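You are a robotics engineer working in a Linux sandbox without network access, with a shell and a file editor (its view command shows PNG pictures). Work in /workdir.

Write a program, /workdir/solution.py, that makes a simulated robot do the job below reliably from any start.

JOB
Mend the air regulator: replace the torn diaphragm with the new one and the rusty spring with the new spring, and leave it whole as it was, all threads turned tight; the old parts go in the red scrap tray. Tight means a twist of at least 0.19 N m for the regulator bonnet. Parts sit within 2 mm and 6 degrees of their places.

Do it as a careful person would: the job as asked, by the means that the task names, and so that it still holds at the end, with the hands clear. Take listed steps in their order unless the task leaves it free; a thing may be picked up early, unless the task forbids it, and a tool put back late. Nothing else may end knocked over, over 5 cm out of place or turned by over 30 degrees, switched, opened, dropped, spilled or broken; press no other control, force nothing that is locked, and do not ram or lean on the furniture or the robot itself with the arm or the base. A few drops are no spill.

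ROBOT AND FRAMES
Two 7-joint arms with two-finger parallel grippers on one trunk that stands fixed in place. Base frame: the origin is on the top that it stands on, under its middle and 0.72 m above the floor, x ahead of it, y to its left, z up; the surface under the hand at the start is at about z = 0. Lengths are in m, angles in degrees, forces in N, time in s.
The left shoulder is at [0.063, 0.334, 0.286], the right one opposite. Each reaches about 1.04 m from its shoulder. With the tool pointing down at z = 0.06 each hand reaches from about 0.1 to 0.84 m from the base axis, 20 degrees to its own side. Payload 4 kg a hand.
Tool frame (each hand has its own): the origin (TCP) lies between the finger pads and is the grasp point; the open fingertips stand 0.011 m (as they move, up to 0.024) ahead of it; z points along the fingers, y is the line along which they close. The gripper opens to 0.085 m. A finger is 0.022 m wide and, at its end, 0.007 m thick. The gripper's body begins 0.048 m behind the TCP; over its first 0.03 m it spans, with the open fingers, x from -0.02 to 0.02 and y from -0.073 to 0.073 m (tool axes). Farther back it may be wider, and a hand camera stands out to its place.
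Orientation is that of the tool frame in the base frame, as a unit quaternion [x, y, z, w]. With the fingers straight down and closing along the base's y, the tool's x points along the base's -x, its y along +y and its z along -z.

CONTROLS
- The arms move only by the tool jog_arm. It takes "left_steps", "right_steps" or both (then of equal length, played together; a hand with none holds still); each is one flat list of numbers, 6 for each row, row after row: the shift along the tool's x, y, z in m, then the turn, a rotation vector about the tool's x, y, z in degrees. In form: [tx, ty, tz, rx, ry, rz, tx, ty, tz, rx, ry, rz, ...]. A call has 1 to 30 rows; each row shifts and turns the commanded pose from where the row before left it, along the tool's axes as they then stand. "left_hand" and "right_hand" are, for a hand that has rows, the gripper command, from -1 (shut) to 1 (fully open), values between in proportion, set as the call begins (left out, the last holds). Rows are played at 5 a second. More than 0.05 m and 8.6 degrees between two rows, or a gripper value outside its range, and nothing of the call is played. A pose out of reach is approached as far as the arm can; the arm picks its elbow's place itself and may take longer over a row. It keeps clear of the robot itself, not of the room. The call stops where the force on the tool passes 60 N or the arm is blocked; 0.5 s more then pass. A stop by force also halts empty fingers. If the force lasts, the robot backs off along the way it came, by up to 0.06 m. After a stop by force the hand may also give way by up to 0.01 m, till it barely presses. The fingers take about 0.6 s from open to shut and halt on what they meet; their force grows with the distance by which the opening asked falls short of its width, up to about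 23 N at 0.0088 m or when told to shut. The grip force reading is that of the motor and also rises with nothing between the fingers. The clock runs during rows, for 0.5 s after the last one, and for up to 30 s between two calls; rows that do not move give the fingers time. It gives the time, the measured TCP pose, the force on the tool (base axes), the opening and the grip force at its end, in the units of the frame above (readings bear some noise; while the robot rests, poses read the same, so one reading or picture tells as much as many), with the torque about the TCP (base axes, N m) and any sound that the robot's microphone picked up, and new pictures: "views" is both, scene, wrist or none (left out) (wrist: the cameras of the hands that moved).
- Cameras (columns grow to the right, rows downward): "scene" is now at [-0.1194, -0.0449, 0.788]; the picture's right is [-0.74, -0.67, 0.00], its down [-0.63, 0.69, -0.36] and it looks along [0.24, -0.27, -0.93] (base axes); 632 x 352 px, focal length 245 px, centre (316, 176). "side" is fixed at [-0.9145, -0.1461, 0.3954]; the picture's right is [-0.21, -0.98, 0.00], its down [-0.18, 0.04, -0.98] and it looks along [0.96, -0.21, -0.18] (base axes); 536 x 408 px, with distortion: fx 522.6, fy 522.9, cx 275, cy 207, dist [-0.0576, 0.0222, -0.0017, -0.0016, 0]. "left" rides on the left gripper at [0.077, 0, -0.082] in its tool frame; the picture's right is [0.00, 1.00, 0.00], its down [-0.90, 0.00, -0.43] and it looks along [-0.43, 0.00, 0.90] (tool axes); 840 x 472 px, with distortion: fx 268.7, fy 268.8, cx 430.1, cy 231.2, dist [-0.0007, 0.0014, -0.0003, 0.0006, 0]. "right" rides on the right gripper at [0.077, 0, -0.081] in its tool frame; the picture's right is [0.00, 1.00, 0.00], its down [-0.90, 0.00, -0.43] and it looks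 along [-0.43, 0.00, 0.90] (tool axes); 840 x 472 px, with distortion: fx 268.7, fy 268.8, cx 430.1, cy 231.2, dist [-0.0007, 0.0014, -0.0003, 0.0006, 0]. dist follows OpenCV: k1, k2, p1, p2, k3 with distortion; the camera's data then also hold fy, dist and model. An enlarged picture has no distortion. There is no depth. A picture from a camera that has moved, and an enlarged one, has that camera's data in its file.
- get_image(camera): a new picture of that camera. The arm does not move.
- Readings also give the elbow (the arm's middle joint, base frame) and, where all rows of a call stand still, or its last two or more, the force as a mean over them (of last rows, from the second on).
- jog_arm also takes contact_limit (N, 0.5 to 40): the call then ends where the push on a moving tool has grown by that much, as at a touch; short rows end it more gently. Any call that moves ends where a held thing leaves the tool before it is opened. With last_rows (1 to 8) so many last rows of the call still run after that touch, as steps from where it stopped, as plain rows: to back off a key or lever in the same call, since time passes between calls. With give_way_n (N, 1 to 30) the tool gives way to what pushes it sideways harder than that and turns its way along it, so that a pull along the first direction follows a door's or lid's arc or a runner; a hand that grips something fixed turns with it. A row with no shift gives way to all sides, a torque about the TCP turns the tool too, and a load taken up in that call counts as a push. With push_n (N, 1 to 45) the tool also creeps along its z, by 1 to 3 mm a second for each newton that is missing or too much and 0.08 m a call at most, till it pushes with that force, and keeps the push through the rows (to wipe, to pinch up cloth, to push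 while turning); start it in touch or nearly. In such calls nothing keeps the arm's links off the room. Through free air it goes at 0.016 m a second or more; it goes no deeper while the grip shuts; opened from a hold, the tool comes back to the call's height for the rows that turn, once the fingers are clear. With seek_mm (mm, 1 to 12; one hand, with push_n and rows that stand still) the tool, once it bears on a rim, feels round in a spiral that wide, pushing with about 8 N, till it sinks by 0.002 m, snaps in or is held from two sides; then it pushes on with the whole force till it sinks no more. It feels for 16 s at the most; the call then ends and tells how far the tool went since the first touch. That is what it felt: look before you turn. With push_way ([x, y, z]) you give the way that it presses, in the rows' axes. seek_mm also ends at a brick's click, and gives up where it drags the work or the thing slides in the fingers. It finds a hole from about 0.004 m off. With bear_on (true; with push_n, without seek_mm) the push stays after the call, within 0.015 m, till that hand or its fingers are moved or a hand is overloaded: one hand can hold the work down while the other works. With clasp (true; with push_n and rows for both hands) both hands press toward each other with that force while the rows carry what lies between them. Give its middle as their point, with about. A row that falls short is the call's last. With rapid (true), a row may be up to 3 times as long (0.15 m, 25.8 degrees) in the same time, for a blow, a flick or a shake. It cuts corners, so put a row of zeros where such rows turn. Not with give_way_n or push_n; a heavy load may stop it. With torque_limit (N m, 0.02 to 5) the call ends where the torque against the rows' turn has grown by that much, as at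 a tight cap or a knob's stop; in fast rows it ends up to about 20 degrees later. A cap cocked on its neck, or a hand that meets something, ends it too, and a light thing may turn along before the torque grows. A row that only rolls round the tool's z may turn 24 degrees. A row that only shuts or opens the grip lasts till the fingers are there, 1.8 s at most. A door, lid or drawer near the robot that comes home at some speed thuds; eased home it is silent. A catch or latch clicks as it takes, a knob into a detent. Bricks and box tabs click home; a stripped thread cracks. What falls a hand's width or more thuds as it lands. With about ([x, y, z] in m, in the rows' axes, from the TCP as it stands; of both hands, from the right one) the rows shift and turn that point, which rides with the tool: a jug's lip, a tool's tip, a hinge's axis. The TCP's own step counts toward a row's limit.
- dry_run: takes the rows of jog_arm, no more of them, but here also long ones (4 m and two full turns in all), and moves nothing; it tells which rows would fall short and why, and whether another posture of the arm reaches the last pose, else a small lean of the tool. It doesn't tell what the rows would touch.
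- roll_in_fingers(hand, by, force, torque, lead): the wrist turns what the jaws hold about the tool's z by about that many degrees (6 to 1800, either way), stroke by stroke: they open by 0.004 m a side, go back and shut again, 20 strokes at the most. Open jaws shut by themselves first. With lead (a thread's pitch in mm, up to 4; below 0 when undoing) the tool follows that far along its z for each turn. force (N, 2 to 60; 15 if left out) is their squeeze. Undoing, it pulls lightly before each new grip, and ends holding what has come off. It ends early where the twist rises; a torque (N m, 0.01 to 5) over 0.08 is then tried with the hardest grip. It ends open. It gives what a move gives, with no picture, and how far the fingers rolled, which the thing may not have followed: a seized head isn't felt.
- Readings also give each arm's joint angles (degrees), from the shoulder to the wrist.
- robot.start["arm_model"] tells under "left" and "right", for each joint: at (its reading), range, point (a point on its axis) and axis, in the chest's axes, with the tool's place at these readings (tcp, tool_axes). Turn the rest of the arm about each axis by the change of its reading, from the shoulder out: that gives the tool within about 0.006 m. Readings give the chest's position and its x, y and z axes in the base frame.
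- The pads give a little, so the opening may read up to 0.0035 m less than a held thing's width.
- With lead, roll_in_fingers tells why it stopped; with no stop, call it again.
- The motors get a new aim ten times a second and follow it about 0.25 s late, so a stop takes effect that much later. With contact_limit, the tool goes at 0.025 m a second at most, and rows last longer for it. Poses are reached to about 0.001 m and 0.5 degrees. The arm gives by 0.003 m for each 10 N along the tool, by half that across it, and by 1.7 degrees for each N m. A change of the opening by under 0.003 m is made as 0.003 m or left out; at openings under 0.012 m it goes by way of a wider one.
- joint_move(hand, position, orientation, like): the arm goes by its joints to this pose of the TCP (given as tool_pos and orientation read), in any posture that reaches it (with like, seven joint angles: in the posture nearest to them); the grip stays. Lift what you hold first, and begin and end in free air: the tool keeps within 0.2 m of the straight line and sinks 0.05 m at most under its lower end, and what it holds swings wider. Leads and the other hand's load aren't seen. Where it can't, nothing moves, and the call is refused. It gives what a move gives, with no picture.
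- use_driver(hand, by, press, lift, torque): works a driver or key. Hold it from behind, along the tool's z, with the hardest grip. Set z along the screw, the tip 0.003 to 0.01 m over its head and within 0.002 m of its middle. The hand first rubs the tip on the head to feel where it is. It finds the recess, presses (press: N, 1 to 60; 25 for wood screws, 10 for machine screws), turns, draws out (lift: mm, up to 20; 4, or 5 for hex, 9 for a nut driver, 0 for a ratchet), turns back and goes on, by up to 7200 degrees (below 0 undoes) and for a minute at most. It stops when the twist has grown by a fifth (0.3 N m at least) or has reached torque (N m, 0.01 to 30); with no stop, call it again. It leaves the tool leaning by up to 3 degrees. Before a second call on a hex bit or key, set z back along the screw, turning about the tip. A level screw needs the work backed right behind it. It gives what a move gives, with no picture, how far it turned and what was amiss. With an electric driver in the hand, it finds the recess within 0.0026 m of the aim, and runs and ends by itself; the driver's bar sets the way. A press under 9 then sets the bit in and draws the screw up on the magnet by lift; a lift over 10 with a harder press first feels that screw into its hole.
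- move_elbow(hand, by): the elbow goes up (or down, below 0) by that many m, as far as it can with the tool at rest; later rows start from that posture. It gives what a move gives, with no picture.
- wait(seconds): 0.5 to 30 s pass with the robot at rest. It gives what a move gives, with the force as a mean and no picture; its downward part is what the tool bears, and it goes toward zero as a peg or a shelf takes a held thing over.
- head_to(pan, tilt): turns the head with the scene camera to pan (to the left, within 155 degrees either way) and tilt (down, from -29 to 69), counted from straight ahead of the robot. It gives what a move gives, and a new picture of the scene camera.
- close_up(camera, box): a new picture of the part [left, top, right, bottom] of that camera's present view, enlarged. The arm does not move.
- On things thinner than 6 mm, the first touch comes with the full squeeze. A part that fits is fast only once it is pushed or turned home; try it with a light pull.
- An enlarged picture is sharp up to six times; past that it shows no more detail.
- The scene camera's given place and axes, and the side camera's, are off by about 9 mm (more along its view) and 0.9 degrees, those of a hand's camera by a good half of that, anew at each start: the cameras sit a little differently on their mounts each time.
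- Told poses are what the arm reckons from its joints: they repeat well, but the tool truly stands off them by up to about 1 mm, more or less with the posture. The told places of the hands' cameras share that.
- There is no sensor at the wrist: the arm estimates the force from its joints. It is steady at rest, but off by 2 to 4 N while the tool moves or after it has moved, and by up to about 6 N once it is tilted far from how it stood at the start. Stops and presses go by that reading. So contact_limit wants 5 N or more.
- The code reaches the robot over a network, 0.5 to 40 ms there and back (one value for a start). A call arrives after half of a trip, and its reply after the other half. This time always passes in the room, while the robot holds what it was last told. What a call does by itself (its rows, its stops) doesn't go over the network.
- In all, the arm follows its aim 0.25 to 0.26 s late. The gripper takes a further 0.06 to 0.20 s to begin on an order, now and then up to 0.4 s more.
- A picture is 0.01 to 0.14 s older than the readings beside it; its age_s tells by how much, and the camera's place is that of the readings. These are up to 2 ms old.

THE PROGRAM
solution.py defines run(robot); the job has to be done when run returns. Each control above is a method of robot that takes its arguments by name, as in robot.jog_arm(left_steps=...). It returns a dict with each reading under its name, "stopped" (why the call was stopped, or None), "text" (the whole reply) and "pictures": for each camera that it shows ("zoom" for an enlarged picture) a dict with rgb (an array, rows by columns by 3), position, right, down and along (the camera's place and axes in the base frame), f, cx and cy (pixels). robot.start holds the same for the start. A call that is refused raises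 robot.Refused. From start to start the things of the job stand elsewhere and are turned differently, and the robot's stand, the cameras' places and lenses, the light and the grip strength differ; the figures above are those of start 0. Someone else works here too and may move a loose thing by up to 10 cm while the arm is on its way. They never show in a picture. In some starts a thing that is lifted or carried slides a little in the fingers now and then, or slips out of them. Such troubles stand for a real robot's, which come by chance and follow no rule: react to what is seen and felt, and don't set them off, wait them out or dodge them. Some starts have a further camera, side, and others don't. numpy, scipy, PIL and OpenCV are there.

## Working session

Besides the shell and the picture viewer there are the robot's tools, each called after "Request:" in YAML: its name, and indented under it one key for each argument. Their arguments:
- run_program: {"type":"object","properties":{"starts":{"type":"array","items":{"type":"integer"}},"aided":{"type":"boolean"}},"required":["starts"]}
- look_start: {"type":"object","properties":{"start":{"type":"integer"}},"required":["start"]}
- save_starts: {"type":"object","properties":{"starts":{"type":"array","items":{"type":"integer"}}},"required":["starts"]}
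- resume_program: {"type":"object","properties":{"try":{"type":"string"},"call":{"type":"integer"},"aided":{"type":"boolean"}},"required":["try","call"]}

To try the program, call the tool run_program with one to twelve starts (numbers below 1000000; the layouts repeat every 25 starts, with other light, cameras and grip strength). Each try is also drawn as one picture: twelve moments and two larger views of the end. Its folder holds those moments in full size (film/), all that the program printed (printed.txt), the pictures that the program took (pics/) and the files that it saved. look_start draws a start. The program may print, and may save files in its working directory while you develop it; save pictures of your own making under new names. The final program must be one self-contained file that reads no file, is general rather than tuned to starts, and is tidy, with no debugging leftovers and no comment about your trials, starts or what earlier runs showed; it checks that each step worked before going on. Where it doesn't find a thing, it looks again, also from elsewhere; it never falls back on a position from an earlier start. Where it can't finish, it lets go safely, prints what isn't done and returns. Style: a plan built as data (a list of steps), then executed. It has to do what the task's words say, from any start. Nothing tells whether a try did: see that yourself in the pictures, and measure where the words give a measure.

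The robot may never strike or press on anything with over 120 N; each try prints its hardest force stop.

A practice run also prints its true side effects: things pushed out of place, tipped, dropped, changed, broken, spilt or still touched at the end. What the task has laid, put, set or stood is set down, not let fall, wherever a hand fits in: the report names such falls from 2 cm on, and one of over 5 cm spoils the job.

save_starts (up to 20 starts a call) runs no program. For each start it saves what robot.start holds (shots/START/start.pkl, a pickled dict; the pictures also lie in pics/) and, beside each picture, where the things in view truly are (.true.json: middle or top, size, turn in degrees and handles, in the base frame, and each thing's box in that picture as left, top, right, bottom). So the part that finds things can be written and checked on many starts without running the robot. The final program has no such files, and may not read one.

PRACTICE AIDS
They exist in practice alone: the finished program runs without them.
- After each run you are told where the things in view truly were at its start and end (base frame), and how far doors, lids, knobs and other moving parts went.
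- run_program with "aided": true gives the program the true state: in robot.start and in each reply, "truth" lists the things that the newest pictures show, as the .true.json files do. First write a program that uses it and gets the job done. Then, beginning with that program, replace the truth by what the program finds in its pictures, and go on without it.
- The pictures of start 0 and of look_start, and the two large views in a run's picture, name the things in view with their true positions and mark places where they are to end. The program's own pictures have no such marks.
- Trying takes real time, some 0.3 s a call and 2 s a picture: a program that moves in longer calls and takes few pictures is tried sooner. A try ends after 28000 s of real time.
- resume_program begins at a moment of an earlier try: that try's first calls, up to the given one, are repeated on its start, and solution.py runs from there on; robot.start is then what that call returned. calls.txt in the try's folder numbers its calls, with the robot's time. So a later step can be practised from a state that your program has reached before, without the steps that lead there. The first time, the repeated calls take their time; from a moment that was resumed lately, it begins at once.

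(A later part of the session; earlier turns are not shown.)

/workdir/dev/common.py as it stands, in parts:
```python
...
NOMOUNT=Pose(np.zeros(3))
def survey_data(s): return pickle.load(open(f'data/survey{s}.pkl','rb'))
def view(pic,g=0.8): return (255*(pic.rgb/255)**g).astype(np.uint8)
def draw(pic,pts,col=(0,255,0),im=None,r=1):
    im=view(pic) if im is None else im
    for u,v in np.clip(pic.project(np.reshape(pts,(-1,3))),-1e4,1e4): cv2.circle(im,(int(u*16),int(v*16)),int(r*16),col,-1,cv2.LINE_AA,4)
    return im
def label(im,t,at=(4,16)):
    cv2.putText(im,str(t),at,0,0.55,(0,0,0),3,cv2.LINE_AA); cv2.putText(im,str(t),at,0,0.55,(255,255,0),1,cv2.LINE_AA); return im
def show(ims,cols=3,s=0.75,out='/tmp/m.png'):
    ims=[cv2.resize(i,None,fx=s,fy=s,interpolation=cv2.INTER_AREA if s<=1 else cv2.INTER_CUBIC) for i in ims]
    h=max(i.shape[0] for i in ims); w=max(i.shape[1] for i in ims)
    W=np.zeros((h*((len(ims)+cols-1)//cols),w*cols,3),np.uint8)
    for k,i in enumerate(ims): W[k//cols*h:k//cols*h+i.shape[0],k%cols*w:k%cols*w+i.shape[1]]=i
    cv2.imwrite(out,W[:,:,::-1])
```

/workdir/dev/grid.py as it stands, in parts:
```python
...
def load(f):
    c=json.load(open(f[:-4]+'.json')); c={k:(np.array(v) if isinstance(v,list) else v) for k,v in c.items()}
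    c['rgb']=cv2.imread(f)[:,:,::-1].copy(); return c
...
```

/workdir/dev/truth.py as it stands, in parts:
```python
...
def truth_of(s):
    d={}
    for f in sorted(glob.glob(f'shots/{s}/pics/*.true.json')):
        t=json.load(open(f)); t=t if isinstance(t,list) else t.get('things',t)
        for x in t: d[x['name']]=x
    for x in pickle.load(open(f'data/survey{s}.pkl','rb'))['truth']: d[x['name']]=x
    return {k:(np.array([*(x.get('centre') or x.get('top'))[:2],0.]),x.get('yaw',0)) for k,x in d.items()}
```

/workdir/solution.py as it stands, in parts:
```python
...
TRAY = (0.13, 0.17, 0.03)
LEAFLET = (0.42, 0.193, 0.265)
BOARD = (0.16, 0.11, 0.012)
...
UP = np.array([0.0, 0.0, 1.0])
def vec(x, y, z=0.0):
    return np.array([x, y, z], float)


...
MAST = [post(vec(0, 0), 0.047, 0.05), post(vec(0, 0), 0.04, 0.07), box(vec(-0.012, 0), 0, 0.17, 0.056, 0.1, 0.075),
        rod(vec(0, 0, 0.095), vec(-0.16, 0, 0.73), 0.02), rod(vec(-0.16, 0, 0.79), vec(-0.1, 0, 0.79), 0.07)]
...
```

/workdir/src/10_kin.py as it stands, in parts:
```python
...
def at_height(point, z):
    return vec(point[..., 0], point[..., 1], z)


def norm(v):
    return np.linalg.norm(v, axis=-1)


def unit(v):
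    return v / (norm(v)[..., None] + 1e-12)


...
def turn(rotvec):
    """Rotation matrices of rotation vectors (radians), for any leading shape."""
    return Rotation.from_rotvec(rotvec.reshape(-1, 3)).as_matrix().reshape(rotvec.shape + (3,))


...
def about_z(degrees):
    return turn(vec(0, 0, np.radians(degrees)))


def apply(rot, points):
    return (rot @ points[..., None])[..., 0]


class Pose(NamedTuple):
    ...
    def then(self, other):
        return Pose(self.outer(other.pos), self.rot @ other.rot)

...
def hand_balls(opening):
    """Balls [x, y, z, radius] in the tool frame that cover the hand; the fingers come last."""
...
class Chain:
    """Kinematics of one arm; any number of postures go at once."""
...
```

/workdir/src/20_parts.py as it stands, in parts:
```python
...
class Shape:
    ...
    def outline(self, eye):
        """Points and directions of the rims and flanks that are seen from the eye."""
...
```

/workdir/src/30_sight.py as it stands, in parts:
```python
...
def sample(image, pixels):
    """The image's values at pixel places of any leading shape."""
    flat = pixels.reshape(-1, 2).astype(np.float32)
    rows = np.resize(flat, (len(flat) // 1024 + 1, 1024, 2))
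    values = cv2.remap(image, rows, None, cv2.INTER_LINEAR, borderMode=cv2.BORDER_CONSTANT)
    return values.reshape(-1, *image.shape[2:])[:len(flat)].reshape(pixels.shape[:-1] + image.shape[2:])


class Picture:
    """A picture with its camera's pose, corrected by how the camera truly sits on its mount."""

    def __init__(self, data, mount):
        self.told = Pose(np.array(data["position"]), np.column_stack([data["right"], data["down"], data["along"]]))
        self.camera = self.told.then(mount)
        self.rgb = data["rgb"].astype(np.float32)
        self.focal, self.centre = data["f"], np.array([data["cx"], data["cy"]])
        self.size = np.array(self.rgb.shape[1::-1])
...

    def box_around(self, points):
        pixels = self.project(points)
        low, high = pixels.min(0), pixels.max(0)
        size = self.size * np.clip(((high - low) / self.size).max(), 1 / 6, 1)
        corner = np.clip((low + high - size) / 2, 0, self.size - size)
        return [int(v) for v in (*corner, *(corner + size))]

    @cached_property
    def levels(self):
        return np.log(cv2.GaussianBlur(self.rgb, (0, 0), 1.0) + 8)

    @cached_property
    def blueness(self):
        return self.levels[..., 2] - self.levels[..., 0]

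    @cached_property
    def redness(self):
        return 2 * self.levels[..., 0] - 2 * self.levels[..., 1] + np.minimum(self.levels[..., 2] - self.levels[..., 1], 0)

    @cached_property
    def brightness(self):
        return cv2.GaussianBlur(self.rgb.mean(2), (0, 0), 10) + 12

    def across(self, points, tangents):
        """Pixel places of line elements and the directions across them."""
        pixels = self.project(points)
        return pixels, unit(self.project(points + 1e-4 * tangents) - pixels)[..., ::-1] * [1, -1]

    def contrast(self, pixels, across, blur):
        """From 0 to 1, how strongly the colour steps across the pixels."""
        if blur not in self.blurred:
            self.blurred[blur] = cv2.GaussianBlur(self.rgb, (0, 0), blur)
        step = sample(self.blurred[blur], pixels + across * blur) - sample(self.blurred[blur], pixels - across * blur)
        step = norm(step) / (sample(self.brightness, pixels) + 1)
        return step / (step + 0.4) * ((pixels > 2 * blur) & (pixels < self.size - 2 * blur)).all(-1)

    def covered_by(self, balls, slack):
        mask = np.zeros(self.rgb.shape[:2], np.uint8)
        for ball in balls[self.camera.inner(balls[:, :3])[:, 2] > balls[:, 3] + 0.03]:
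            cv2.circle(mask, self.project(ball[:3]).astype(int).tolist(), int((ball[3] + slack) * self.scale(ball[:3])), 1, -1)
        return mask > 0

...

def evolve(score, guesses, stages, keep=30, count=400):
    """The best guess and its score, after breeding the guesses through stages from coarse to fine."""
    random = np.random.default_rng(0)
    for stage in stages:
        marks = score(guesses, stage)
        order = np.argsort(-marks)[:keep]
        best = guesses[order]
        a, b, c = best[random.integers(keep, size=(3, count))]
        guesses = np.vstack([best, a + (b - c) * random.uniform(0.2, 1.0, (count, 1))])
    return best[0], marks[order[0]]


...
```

View /tmp/m.png

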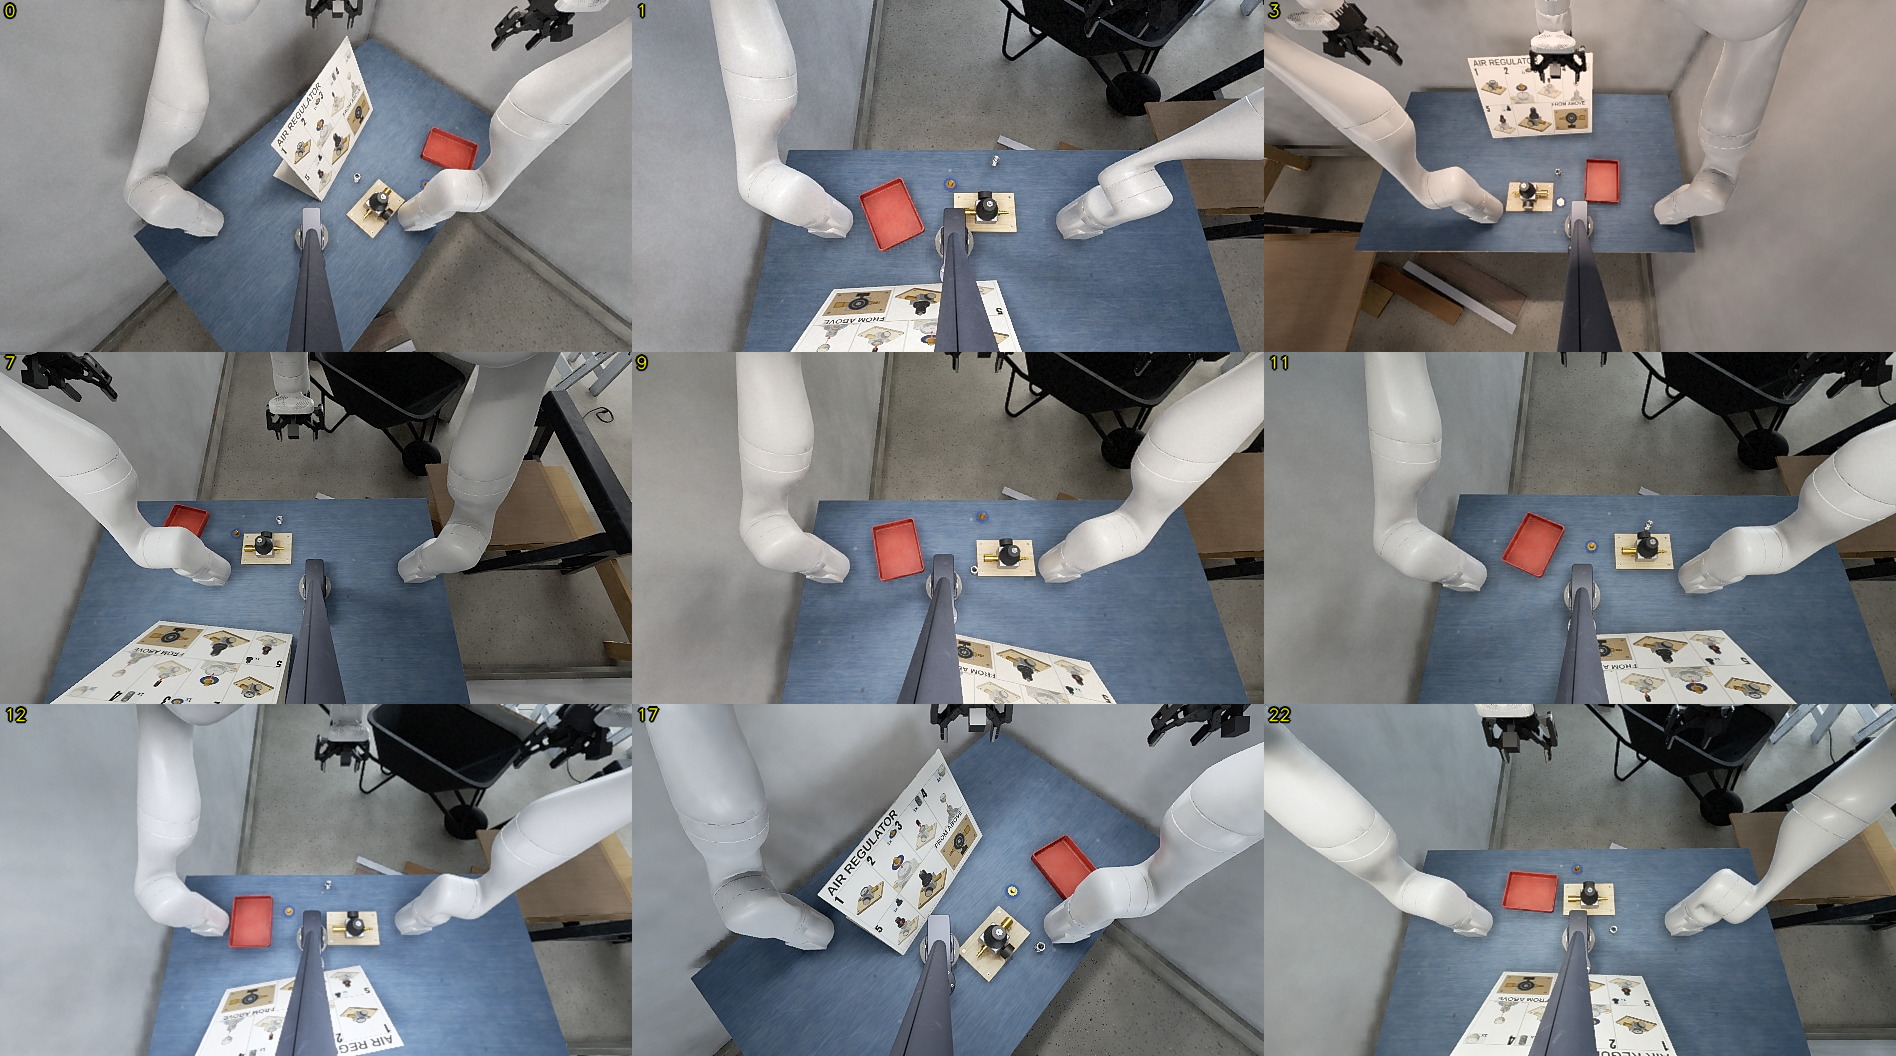

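```bash
cd /workdir && python - <<'EOF'
s=open('src/30_sight.py').read()
a=s.index('class Picture:'); b=s.index('    @cached_property\n    def levels')
new='''class View:
    """What a camera at a pose takes in."""

    def __init__(self, data, camera):
        self.camera, self.focal = camera, data["f"]
        self.centre, self.size = np.array([data["cx"], data["cy"]]), np.array(data["rgb"].shape[1::-1])

    def project(self, points):
        p = (points - self.camera.pos) @ self.camera.rot
        return p[..., :2] / np.maximum(p[..., 2:], 1e-3) * self.focal + self.centre

    def lift(self, pixels, height=0.0):
        """Where the rays of pixels meet a level."""
        rays = vec(*np.moveaxis((pixels - self.centre) / self.focal, -1, 0), 1) @ self.camera.rot.T
        return self.camera.pos + rays * (height - self.camera.pos[2]) / np.minimum(rays[..., 2:], -0.05)

    def shows(self, points, border=4):
        pixels = self.project(points)
        return ((pixels > border) & (pixels < self.size - border)).all(-1)

    def scale(self, points):
        """Pixels per metre at the points."""
        return self.focal / np.maximum(self.camera.inner(points)[..., 2], 1e-3)

    def box_around(self, points):
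        pixels = self.project(points)
        low, high = pixels.min(0), pixels.max(0)
        size = self.size * np.clip(((high - low) / self.size).max(), 1 / 6, 1)
        corner = np.clip((low + high - size) / 2, 0, self.size - size)
        return [int(v) for v in (*corner, *(corner + size))]

    def area_of(self, corners):
        mask = np.zeros(self.size[::-1], np.uint8)
        pixels = np.clip(self.project(corners), -1e4, 1e4).astype(np.int32)
        return cv2.fillConvexPoly(mask, cv2.convexHull(pixels), 1) > 0

    def covered_by(self, balls, slack):
        mask = np.zeros(self.size[::-1], np.uint8)
        for ball in balls[self.camera.inner(balls[:, :3])[:, 2] > balls[:, 3] + 0.03]:
            cv2.circle(mask, self.project(ball[:3]).astype(int).tolist(), int((ball[3] + slack) * self.scale(ball[:3])), 1, -1)
        return mask > 0


def told_pose(data):
    return Pose(np.array(data["position"]), np.column_stack([data["right"], data["down"], data["along"]]))


class Picture(View):
    """A picture, with its camera's told pose corrected by how the camera truly sits on its mount."""

    def __init__(self, data, mount):
        super().__init__(data, told_pose(data).then(mount))
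        self.rgb = data["rgb"].astype(np.float32)
        self.blurred = {}

'''
s=s[:a]+new+s[b:]
a=s.index('    def covered_by(self, balls, slack):\n        mask = np.zeros(self.rgb'); b=s.index('def evolve')
s=s[:a]+'''    @cached_property
    def ground(self):
        """Where each pixel's ray meets the bench's level."""
        return self.lift(np.indices(self.size).T)

    @cached_property
    def foreign(self):
        """From 0 to 1, how unlike the blue bench each pixel is."""
        usual = np.percentile(self.blueness[norm(self.ground) < 0.6], 80)
        return np.clip((usual - self.blueness - 0.17) / 0.15, 0, 1)


'''+s[b:]
open('src/30_sight.py','w').write(s)
EOF
cat > src/40_survey.py <<'EOF'
# --------------------------------------------------------------------------- finding things on the bench

def rectangle(length, width, z, grow=0.0, count=12):
    """Points along the sides of a level rectangle about the origin."""
    corners = vec(np.array([-1, 1, 1, -1]) * (length / 2 + grow), np.array([-1, -1, 1, 1]) * (width / 2 + grow), z)
    return np.linspace(corners, np.roll(corners, 1, 0), count, endpoint=False).reshape(-1, 3)


def leaflet_face(grow):
    length, depth, height = LEAFLET
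    slope = np.degrees(np.arctan2(height, depth))
    return apply(turn(vec(np.radians(slope), 0)), rectangle(length, np.hypot(depth, height), 0, grow)) + UP * height / 2


def tray_outline(grow):
    return rectangle(*TRAY, grow)


def board_outline(grow):
    return rectangle(*BOARD, grow)


def bare_bench(picture, robot):
    """The pixels that surely show the bench's top."""
    mask = (picture.foreign < 0.3) & ~robot & (norm(picture.ground) < 1.2)
    mask = cv2.morphologyEx(mask.astype(np.uint8), cv2.MORPH_OPEN, np.ones((5, 5), np.uint8))
    count, labels = cv2.connectedComponents(mask)
    clear_blue = np.bincount(labels[(picture.foreign == 0) & (norm(picture.ground) < 0.5)], minlength=count)
    return (clear_blue > 300)[labels] & (mask > 0)


def fit_outline(picture, evidence, outline, spots, bands):
    """The pose on the bench whose outline has the evidence within it and not around it, and a mark up to 2."""
    evidence = evidence.astype(np.float32)
    inner = np.vstack([outline(-band) for band in bands])
    outer = np.vstack([outline(band) for band in bands[:2]])

    def score(guesses, thinning):
        pos, rot = at_height(guesses, 0)[:, None], about_z(guesses[:, 2]).swapaxes(1, 2)
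        within, around = (sample(evidence, picture.project(pos + p[::thinning] @ rot)).mean(1) for p in (inner, outer))
        return within - around

    random = np.random.default_rng(0)
    guesses = np.column_stack([spots[random.integers(len(spots), size=12000), :2], random.uniform(-180, 180, 12000)])
    guesses = guesses[np.argsort(-score(guesses, 5))[:4]]
    jitter = random.normal(size=(300, 3)) * [0.015, 0.015, 12]
    best, mark = max((evolve(score, guess + jitter, [1] * 9, 15, 120) for guess in guesses), key=lambda fit: fit[1])
    return Pose(at_height(best, 0), about_z(best[2])), mark


def spots_of(picture, mask, heights):
    return np.vstack([picture.lift(np.argwhere(mask)[::3, ::-1], z) for z in heights])


def find_tray(picture, unseen):
    red = np.clip((picture.redness - 0.6) / 0.3, -1, 1) * ~unseen
    if (red > 0.9).sum() < 100:
        return None
    pose, mark = fit_outline(picture, red, tray_outline, spots_of(picture, red > 0.9, [0.02]), (0.004, 0.014, 0.035))
    return pose if mark > 0.6 else None


def find_leaflet(picture, unseen):
    paper = (2 * picture.foreign - 1) * ~unseen
    if (paper > 0.9).sum() < 100:
        return None
    spots = spots_of(picture, paper > 0.9, [0.05, 0.13, 0.2])
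    pose, mark = fit_outline(picture, paper, leaflet_face, spots, (0.008, 0.025, 0.06, 0.11))
    print(round(mark,2),end=' ')
    return pose if mark > 0.4 else None


def find_board(picture, unseen):
    wood = (2 * picture.foreign - 1) * ~unseen
    if (wood > 0.9).sum() < 100:
        return None
    pose, mark = fit_outline(picture, wood, board_outline, spots_of(picture, wood > 0.9, [0.03]), (0.004, 0.012, 0.025))
    print(round(mark,2),end=' ')
    return pose if mark > 0.9 else None
EOF
cat > dev/t_survey.py <<'EOF'
exec(open('/workdir/dev/common.py').read())
ims=[]
for s in map(int,sys.argv[1:]) if len(sys.argv)>1 else range(25):
    d=survey_data(s); st=pickle.load(open(f'shots/{s}/start.pkl','rb')); T=truth_of(s)
    t0=time.time(); pic=Picture(d['head'],NOMOUNT)
    balls=np.vstack([MAST]+[Chain(st,h).balls(np.array(st[h+'_joint angles']),hand_balls(.085)) for h in ('left','right')])
    robot=pic.covered_by(balls,0.008); bare=bare_bench(pic,robot)
    bench=pic.area_of(pic.ground[bare]); print(s,end=': ')
    tray=find_tray(pic,robot); unseen=robot|~bench|pic.area_of(tray.outer(tray_outline(.005)))
    leaf=find_leaflet(pic,unseen)
    if leaf: unseen|=pic.area_of(leaf.outer(np.vstack([leaflet_face(.01),at_height(leaflet_face(.01),0)])))
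    board=find_board(pic,unseen)
    im=view(pic); im[bare]=im[bare]*0.6+np.array([0,60,0]); im[robot]//=2
    for p,o,n,m in ((tray,tray_outline,'scrap',180),(leaf,leaflet_face,'regulator leaflet',360),(board,board_outline,'regulator bonnet',180)):
        if p is None: print('NONE',n,end=' '); continue
        draw(pic,p.outer(o(0)),(255,0,255),im)
        if n in T: print(n[-6:],((p.pos-T[n][0])[:2]*1000).round(),round((np.degrees(np.arctan2(p.rot[1,0],p.rot[0,0]))-T[n][1]+m/2)%m-m/2),end=' | ')
    print(round(time.time()-t0,1)); ims.append(label(im,s))
show(ims,5 if len(ims)>9 else 3,0.62 if len(ims)>9 else 1)
EOF
python dev/t_survey.py
```

```text
0: 1.11 1.5 scrap [ 2. 60.] -88 | eaflet [-25.  23.] -8 | bonnet [-1. 18.] 4 | 0.3
1: 0.81 1.37 scrap [  9. -17.] 1 | bonnet [ 20. -21.] -2 | 0.2
2: 1.11 1.47 scrap [-10.   8.] 1 | eaflet [-65. -13.] -7 | bonnet [-7. -2.] 1 | 0.2
3: 1.02 1.4 scrap [8. 6.] 0 | eaflet [4. 6.] 1 | bonnet [1. 3.] 4 | 0.2
4: 0.69 0.82 scrap [-11. -13.] 0 | NONE regulator bonnet 0.3
5: 1.18 1.4 scrap [ 5. -5.] 0 | eaflet [-11.  -4.] -4 | bonnet [-9. -1.] 1 | 0.3
6: 1.25 1.24 scrap [8. 6.] 0 | eaflet [-27.   2.] -10 | bonnet [ 0. -6.] 1 | 0.3
7: 1.1 1.46 scrap [11.  9.] -90 | bonnet [1. 5.] 1 | 0.2
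8: 0.75 1.26 scrap [-6. 10.] 1 | bonnet [11.  9.] 0 | 0.2
9: 0.84 0.84 scrap [23. 16.] 0 | NONE regulator bonnet 0.2
10: 1.17 1.43 scrap [30. -4.] 1 | eaflet [ -4. -10.] -6 | bonnet [ 19. -16.] 3 | 0.2
11: 0.84 1.31 scrap [-16.  -6.] -1 | bonnet [-10.  -7.] 0 | 0.2
12: 0.66 0.9 scrap [-6.  9.] 0 | NONE regulator bonnet 0.3
13: 1.13 1.34 scrap [-3. -5.] -1 | eaflet [-43.   2.] 1 | bonnet [-13.   6.] 0 | 0.2
14: 1.37 1.23 scrap [5. 7.] 89 | eaflet [-22. -12.] -6 | bonnet [-14. -11.] 0 | 0.3
15: 1.22 1.43 scrap [-5. -1.] -1 | eaflet [-18.  -2.] -4 | bonnet [-16.  -0.] 0 | 0.3
16: 1.21 1.43 scrap [ 6. -8.] 0 | bonnet [-2.  3.] 0 | 0.3
17: 1.27 1.45 scrap [17. 33.] -75 | eaflet [-23.  -4.] 1 | bonnet [ 3. 12.] 1 | 0.3
18: 0.72 0.97 scrap [-14.   7.] 0 | bonnet [-281.  -93.] 0 | 0.3
19: 0.9 1.26 scrap [-4.  5.] 0 | bonnet [12. -2.] 0 | 0.3
20: 0.78 1.28 scrap [5. 4.] 0 | bonnet [17. -1.] 0 | 0.2
21: 0.73 0.87 scrap [  6. -13.] 1 | NONE regulator bonnet 0.3
22: 0.71 0.91 scrap [-5.  5.] 0 | bonnet [-317. -125.] -69 | 0.3
23: 1.26 1.24 scrap [ 8. 15.] -89 | eaflet [-19. -11.] -8 | bonnet [-9. -5.] 1 | 0.3
24: 1.15 1.68 scrap [-18.  16.] 0 | eaflet [-17.   2.] -5 | bonnet [-10.   7.] 0 | 0.2
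```

View /tmp/m.png

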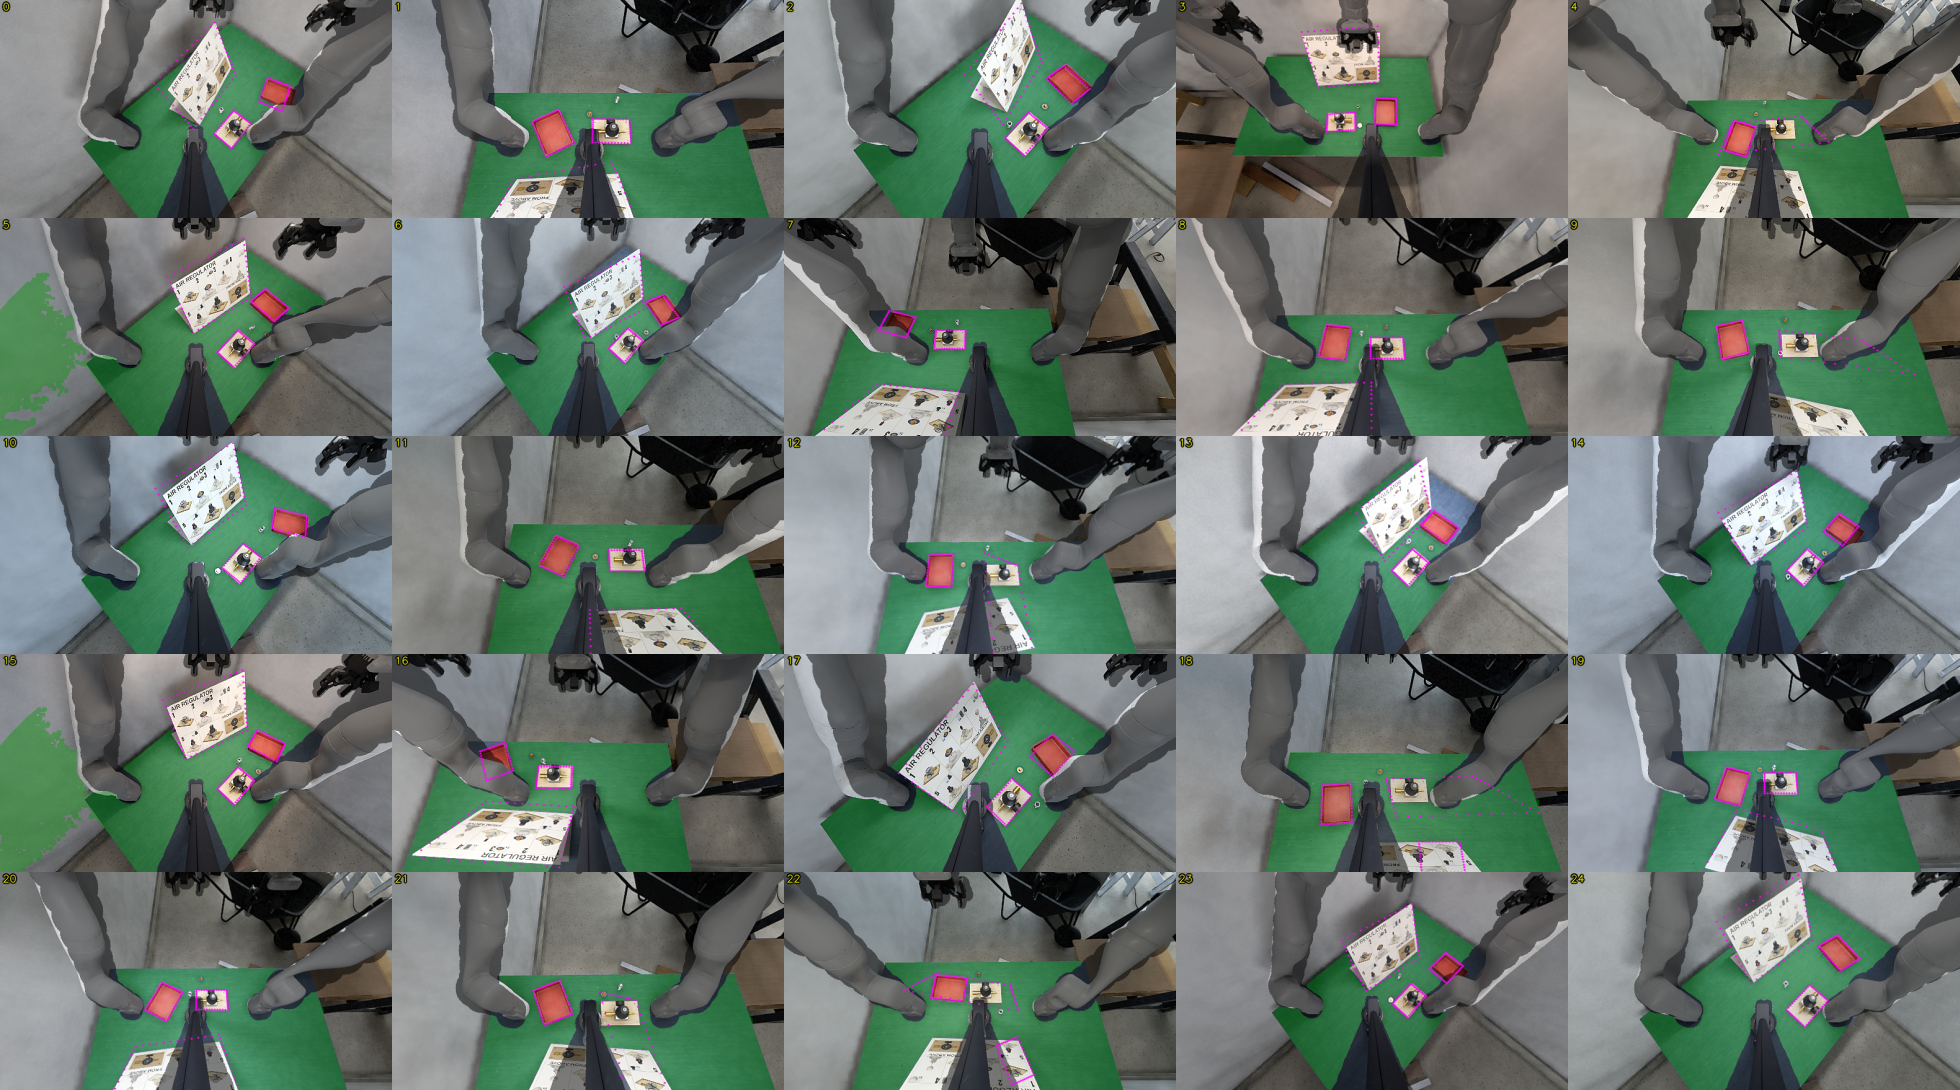

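```bash
cd /workdir && cat > src/40_survey.py <<'EOF'
# --------------------------------------------------------------------------- finding things on the bench

def rectangle(length, width, z, grow=0.0):
    """Points along the sides of a level rectangle about the origin."""
    corners = vec(np.array([-1, 1, 1, -1]) * (length / 2 + grow), np.array([-1, -1, 1, 1]) * (width / 2 + grow), z)
    return np.linspace(corners, np.roll(corners, 1, 0), 12, endpoint=False).reshape(-1, 3)


def leaflet_outline(grow):
    length, depth, height = LEAFLET
    return apply(turn(vec(np.arctan2(height, depth), 0)), rectangle(length, np.hypot(depth, height), 0, grow)) + UP * height / 2


def tray_outline(grow):
    return rectangle(*TRAY, grow)


def board_outline(grow):
    return rectangle(*BOARD, grow)


def bare_bench(picture, unseen):
    """The pixels that surely show the bench's top."""
    smooth = cv2.morphologyEx(picture.levels[..., 0], cv2.MORPH_GRADIENT, np.ones((3, 3), np.uint8)) < 0.2
    mask = (picture.foreign < 0.2) & smooth & ~unseen & (norm(picture.ground) < 1.0)
    mask = cv2.morphologyEx(mask.astype(np.uint8), cv2.MORPH_OPEN, np.ones((5, 5), np.uint8))
    count, labels = cv2.connectedComponents(mask)
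    clear_blue = np.bincount(labels[(picture.foreign == 0) & (norm(picture.ground) < 0.6)], minlength=count)
    return (clear_blue > 200)[labels] & (mask > 0)


def fit_outline(picture, likeness, outline, bands, least):
    """The pose on the bench at which an outline encloses what is like the thing (1) and not what is unlike it (-1).

    None unless the inner bands, taken together, are at least that much like it.
    """
    pixels = np.argwhere(likeness > 0.9)[:, ::-1]
    if len(pixels) < 100:
        return None
    likeness = likeness.astype(np.float32)
    inner = np.vstack([outline(-band) for band in bands])
    outer = np.vstack([outline(band) for band in bands[:2]])
    rim = outline(0)
    tangents = unit(np.roll(rim, -4, 0) - rim)

    def marks(guesses, thinning):
        pos, rot = at_height(guesses, 0)[:, None], about_z(guesses[:, 2]).swapaxes(1, 2)
        within, around = (sample(likeness, picture.project(pos + p[::thinning] @ rot)) for p in (inner, outer))
        edge = picture.contrast(*picture.across(pos + rim[::thinning] @ rot, tangents[::thinning] @ rot), 2.0)
        return (within + 2 * np.minimum(within, 0)).mean(1), np.maximum(-around, -0.3).mean(1), edge.mean(1)

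    def score(guesses, thinning):
        return np.array([1, 1, 3]) @ marks(guesses, thinning)

    random = np.random.default_rng(0)
    spots = picture.lift(random.choice(pixels, 12000), random.choice(rim[:, 2:], 12000))
    guesses = np.column_stack([spots[:, :2], random.uniform(-180, 180, 12000)])
    jitter = random.normal(size=(300, 3)) * [0.015, 0.015, 12]
    fits = [evolve(score, guess + jitter, [1] * 10, 15, 120) for guess in guesses[np.argsort(-score(guesses, 5))[:8]]]
    best, _ = max(fits, key=lambda fit: fit[1])
    within, around, edge = marks(best[None], 1)
    print(np.r_[within,around,edge].round(2),end=' ')
    return Pose(at_height(best, 0), about_z(best[2])) if within > least and around > 0.1 else None


def find_tray(picture, unseen):
    return fit_outline(picture, np.clip((picture.redness - 0.6) / 0.3, -1, 1) * ~unseen, tray_outline, (0.004, 0.014, 0.035), 0.15)


def find_board(picture, unseen):
    return fit_outline(picture, (2 * picture.foreign - 1) * ~unseen, board_outline, (0.004, 0.012, 0.025), 0.3)


def find_leaflet(picture, unseen):
    return fit_outline(picture, (2 * picture.foreign - 1) * ~unseen, leaflet_outline, (0.01, 0.025, 0.06, 0.11), 0.1)
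EOF
python - <<'EOF'
s=open('dev/t_survey.py').read()
a=s.index('    leaf=find_leaflet'); b=s.index('    im=view')
s=s[:a]+'''    board=find_board(pic,unseen); unseen|=pic.area_of(board.outer(np.vstack([board_outline(.01),UP*.13])))
    leaf=find_leaflet(pic,unseen)
'''+s[b:]
s=s.replace('leaflet_face','leaflet_outline').replace('0.008)','0.003)')
open('dev/t_survey.py','w').write(s)
EOF
python dev/t_survey.py
```

```text
0: [0.78 0.47 0.57] [1.   0.6  0.58] [0.69 0.46 0.47] scrap [10. 34.] 2 | eaflet [ 7. 19.] -1 | bonnet [ 2. 15.] 2 | 0.7
1: [1.   0.8  0.61] [0.9  0.58 0.55] [0.39 0.47 0.3 ] scrap [ 12. -15.] 0 | bonnet [ 20. -19.] -1 | 0.7
2: [1.   0.48 0.6 ] [1.   0.61 0.59] [0.64 0.41 0.42] scrap [ 3. -7.] 0 | eaflet [  9. -11.] -1 | bonnet [ -4. -10.] 0 | 0.7
3: [0.97 0.66 0.58] [0.99 0.55 0.61] [0.55 0.5  0.51] scrap [8. 6.] 0 | eaflet [3. 5.] 0 | bonnet [3. 1.] 0 | 0.7
4: [0.99 0.83 0.6 ] [0.84 0.58 0.55] [0.51 0.53 0.37] scrap [-11. -13.] 0 | bonnet [ -1. -13.] 0 | 0.7
5: [0.99 0.47 0.59] [1.   0.52 0.58] [0.75 0.45 0.45] scrap [ 4. -4.] 0 | eaflet [-3. -3.] -1 | bonnet [-4. -7.] 1 | 0.7
6: [0.84 0.32 0.59] [1.   0.37 0.56] [0.72 0.51 0.48] scrap [12. -7.] 0 | eaflet [  2. -12.] -4 | bonnet [  2. -10.] 0 | 0.6
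7: [0.34 0.44 0.35] [1.   0.59 0.65] [0.67 0.35 0.33] scrap [10.  8.] -89 | bonnet [ 1. 12.] 0 | 0.7
8: [0.99 0.66 0.59] [0.76 0.55 0.53] [0.43 0.33 0.27] scrap [-6. 17.] 0 | bonnet [ 9. 10.] 0 | 0.7
9: [1.   0.66 0.59] [1.   0.57 0.61] [0.27 0.35 0.28] scrap [22. 17.] 0 | bonnet [30. 14.] 0 | 0.6
10: [0.88 0.5  0.6 ] [1.   0.56 0.57] [0.73 0.44 0.43] scrap [ 26. -13.] 2 | eaflet [ 25. -14.] -2 | bonnet [ 19. -15.] 1 | 0.6
11: [0.99 0.65 0.58] [1.   0.43 0.63] [0.54 0.37 0.32] scrap [-11.   2.] -1 | bonnet [ -2. -12.] 0 | 0.7
12: [0.97 0.77 0.58] [0.94 0.59 0.6 ] [0.5  0.47 0.28] scrap [-6.  9.] -1 | bonnet [ 3. 13.] 0 | 0.7
13: [0.99 0.53 0.59] [1.   0.46 0.56] [0.33 0.26 0.48] scrap [-4. -5.] 0 | eaflet [-9. -8.] -5 | bonnet [-9.  1.] 0 | 0.7
14: [0.68 0.38 0.58] [0.97 0.43 0.59] [0.73 0.61 0.47] scrap [  1. -17.] 0 | eaflet [-16. -11.] -6 | bonnet [-11. -15.] 0 | 0.6
15: [0.98 0.49 0.61] [0.98 0.55 0.57] [0.62 0.42 0.44] scrap [-6. -1.] -1 | eaflet [-8. -5.] -2 | bonnet [-11.  -6.] 0 | 0.6
16: [0.37 0.44 0.38] [1.   0.58 0.64] [0.63 0.53 0.41] scrap [ 6. -6.] 0 | bonnet [5. 2.] -1 | 0.7
17: [0.22 0.78 0.49] [0.96 0.62 0.61] [0.45 0.59 0.51] scrap [16. 35.] -77 | eaflet [-21.  -1.] 0 | bonnet [ 2. 13.] 1 | 0.7
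18: [0.97 0.99 0.58] [0.99 0.88 0.59] [0.27 0.28 0.23] scrap [-14.   7.] 0 | bonnet [-11.  16.] -1 | 0.7
19: [1.   0.74 0.59] [0.79 0.56 0.51] [0.47 0.47 0.29] scrap [-3.  7.] 0 | bonnet [ 9. -1.] 1 | 0.7
20: [0.99 0.78 0.58] [0.81 0.59 0.52] [0.42 0.46 0.3 ] scrap [7. 5.] 0 | bonnet [16.  0.] 0 | 0.7
21: [0.99 0.92 0.61] [1.   0.66 0.64] [0.39 0.49 0.3 ] scrap [  6. -13.] 1 | bonnet [19. -9.] 0 | 0.7
22: [0.99 0.8  0.59] [0.92 0.61 0.61] [0.54 0.46 0.31] scrap [-4.  5.] 0 | bonnet [9. 5.] 0 | 0.7
23: [0.36 0.66 0.5 ] [1.   0.4  0.59] [0.79 0.44 0.49] scrap [ 6. 15.] 90 | eaflet [ -2. -15.] -3 | bonnet [ -5. -10.] 0 | 0.7
24: [0.97 0.79 0.6 ] [1.   0.7  0.55] [0.72 0.45 0.43] scrap [-17.  15.] -1 | eaflet [-2. -0.] -2 | bonnet [-10.   7.] 0 | 0.7
```

View /tmp/m.png

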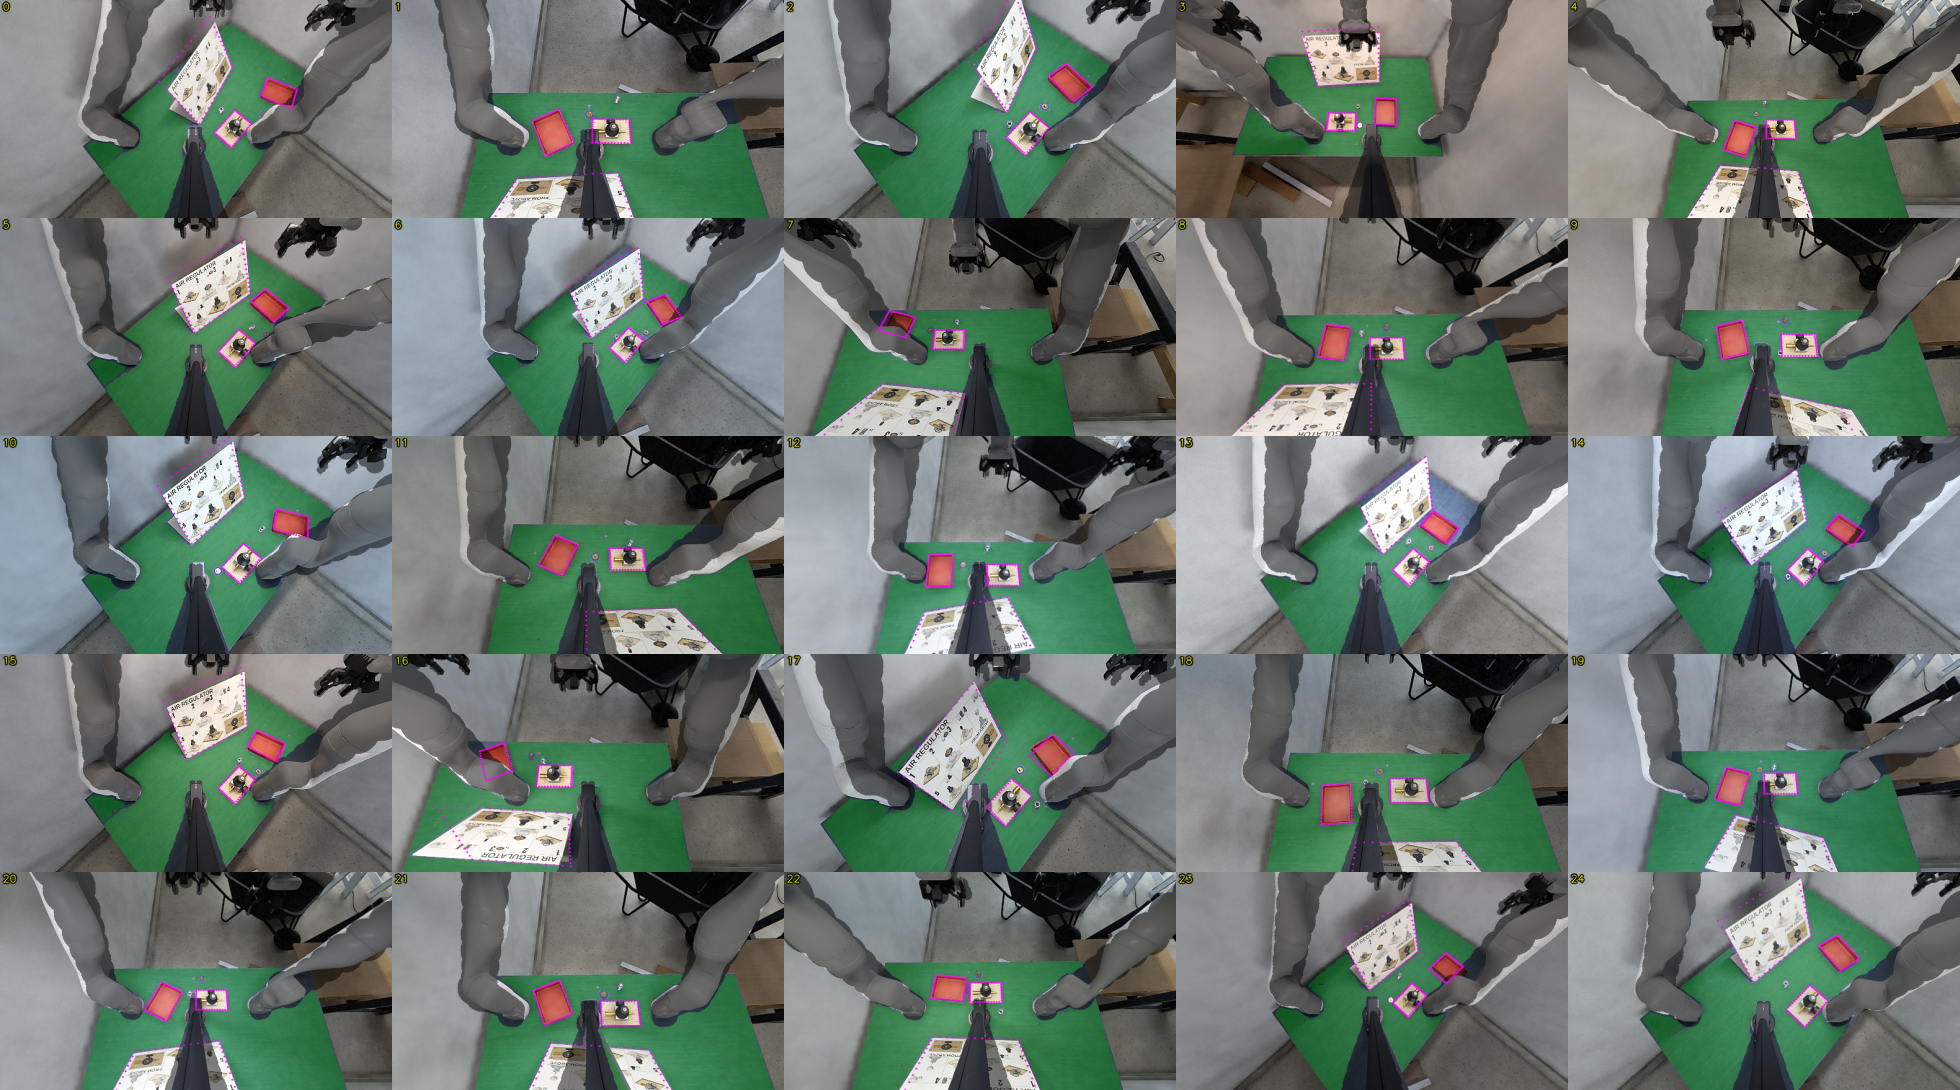

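```bash
cd /workdir && sed -i '/print(np.r_\[within/d' src/40_survey.py && sed -i 's/norm(picture.ground) < 0.6)\], minlength/norm(picture.ground) < 0.65)], minlength/' src/40_survey.py && cat > /tmp/a.py <<'EOF'
exec(open('/workdir/dev/common.py').read())
ims=[]
for s in (0,2,3,5,10,17,23,24):
    d=survey_data(s); T=truth_of(s); pic=Picture(d['head'],NOMOUNT); P=Pose(T['regulator leaflet'][0],about_z(T['regulator leaflet'][1]))
    B=Pose(T['regulator bonnet'][0],about_z(T['regulator bonnet'][1]))
    def pts(g):
        c=np.stack([vec(-g[:,2],-0.0965,0),vec(g[:,2],-0.0965,0),vec(g[:,2],g[:,3],g[:,4]),vec(-g[:,2],g[:,3],g[:,4])],1)
        n=np.roll(c,1,1); p=np.linspace(c,n,20,axis=1); t=np.broadcast_to(unit(n-c)[:,None],p.shape)
        return P.outer(p.reshape(len(g),-1,3))+vec(g[:,0],g[:,1])[:,None],apply(P.rot,t.reshape(len(g),-1,3))
    def score(g,b): return pic.contrast(*pic.across(*pts(g)),b).mean(1)
    g=np.random.default_rng(0).normal(size=(6000,5))*[.012,.012,.005,.025,.015]+[0,0,.21,.07,.255]
    b,m=evolve(score,g,[3,3,3,2,2,2,2,2,1,1,1,1,1,1,1,1,1,1],40,1000); print(s,b,m)
    ims.append(draw(pic,pts(b[None])[0][0],(255,0,255)))
show(ims[:4],2,1.2)
EOF
python /tmp/a.py; python - <<'EOF'
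import json,glob
for s in (0,3,17):
  for f in sorted(glob.glob(f'/workdir/shots/{s}/pics/*scene.true.json')):
    t=json.load(open(f)); t=t if isinstance(t,list) else t.get('things',t)
    print([x for x in t if 'leaf' in x['name']])
EOF
```

```text
0 [0.0011 0.025  0.2088 0.0538 0.2561] 0.64135176
2 [ 0.0045 -0.007   0.212   0.063   0.2529] 0.6059655
3 [0.0109 0.003  0.2126 0.0547 0.2639] 0.6429099
5 [-0.0005 -0.0008  0.2153  0.0616  0.2613] 0.688103
10 [ 0.0231 -0.0087  0.2135  0.0601  0.2589] 0.6706765
17 [0.0049 0.0286 0.2145 0.0569 0.2637] 0.6591425
23 [ 0.0019 -0.0103  0.2148  0.0598  0.2657] 0.68191427
24 [-0.0054  0.0063  0.2071  0.0488  0.2638] 0.63451576
[{'name': 'regulator leaflet', 'centre': [0.347, -0.06, 0.133], 'size': [0.42, 0.193, 0.265], 'yaw': -30.0, 'tilt': 0, 'foot_top_z': [0.0, 0.265], 'box': [143, 77, 256, 243]}]
[{'name': 'regulator leaflet', 'centre': [0.482, 0.164, 0.133], 'size': [0.42, 0.193, 0.265], 'yaw': -85.0, 'tilt': 0, 'foot_top_z': [0.0, 0.265], 'box': [285, 40, 409, 145]}]
[{'name': 'regulator leaflet', 'centre': [0.221, 0.061, 0.133], 'size': [0.42, 0.193, 0.265], 'yaw': -33.0, 'tilt': 0, 'foot_top_z': [0.0, 0.265], 'box': [56, 149, 230, 352]}]
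```

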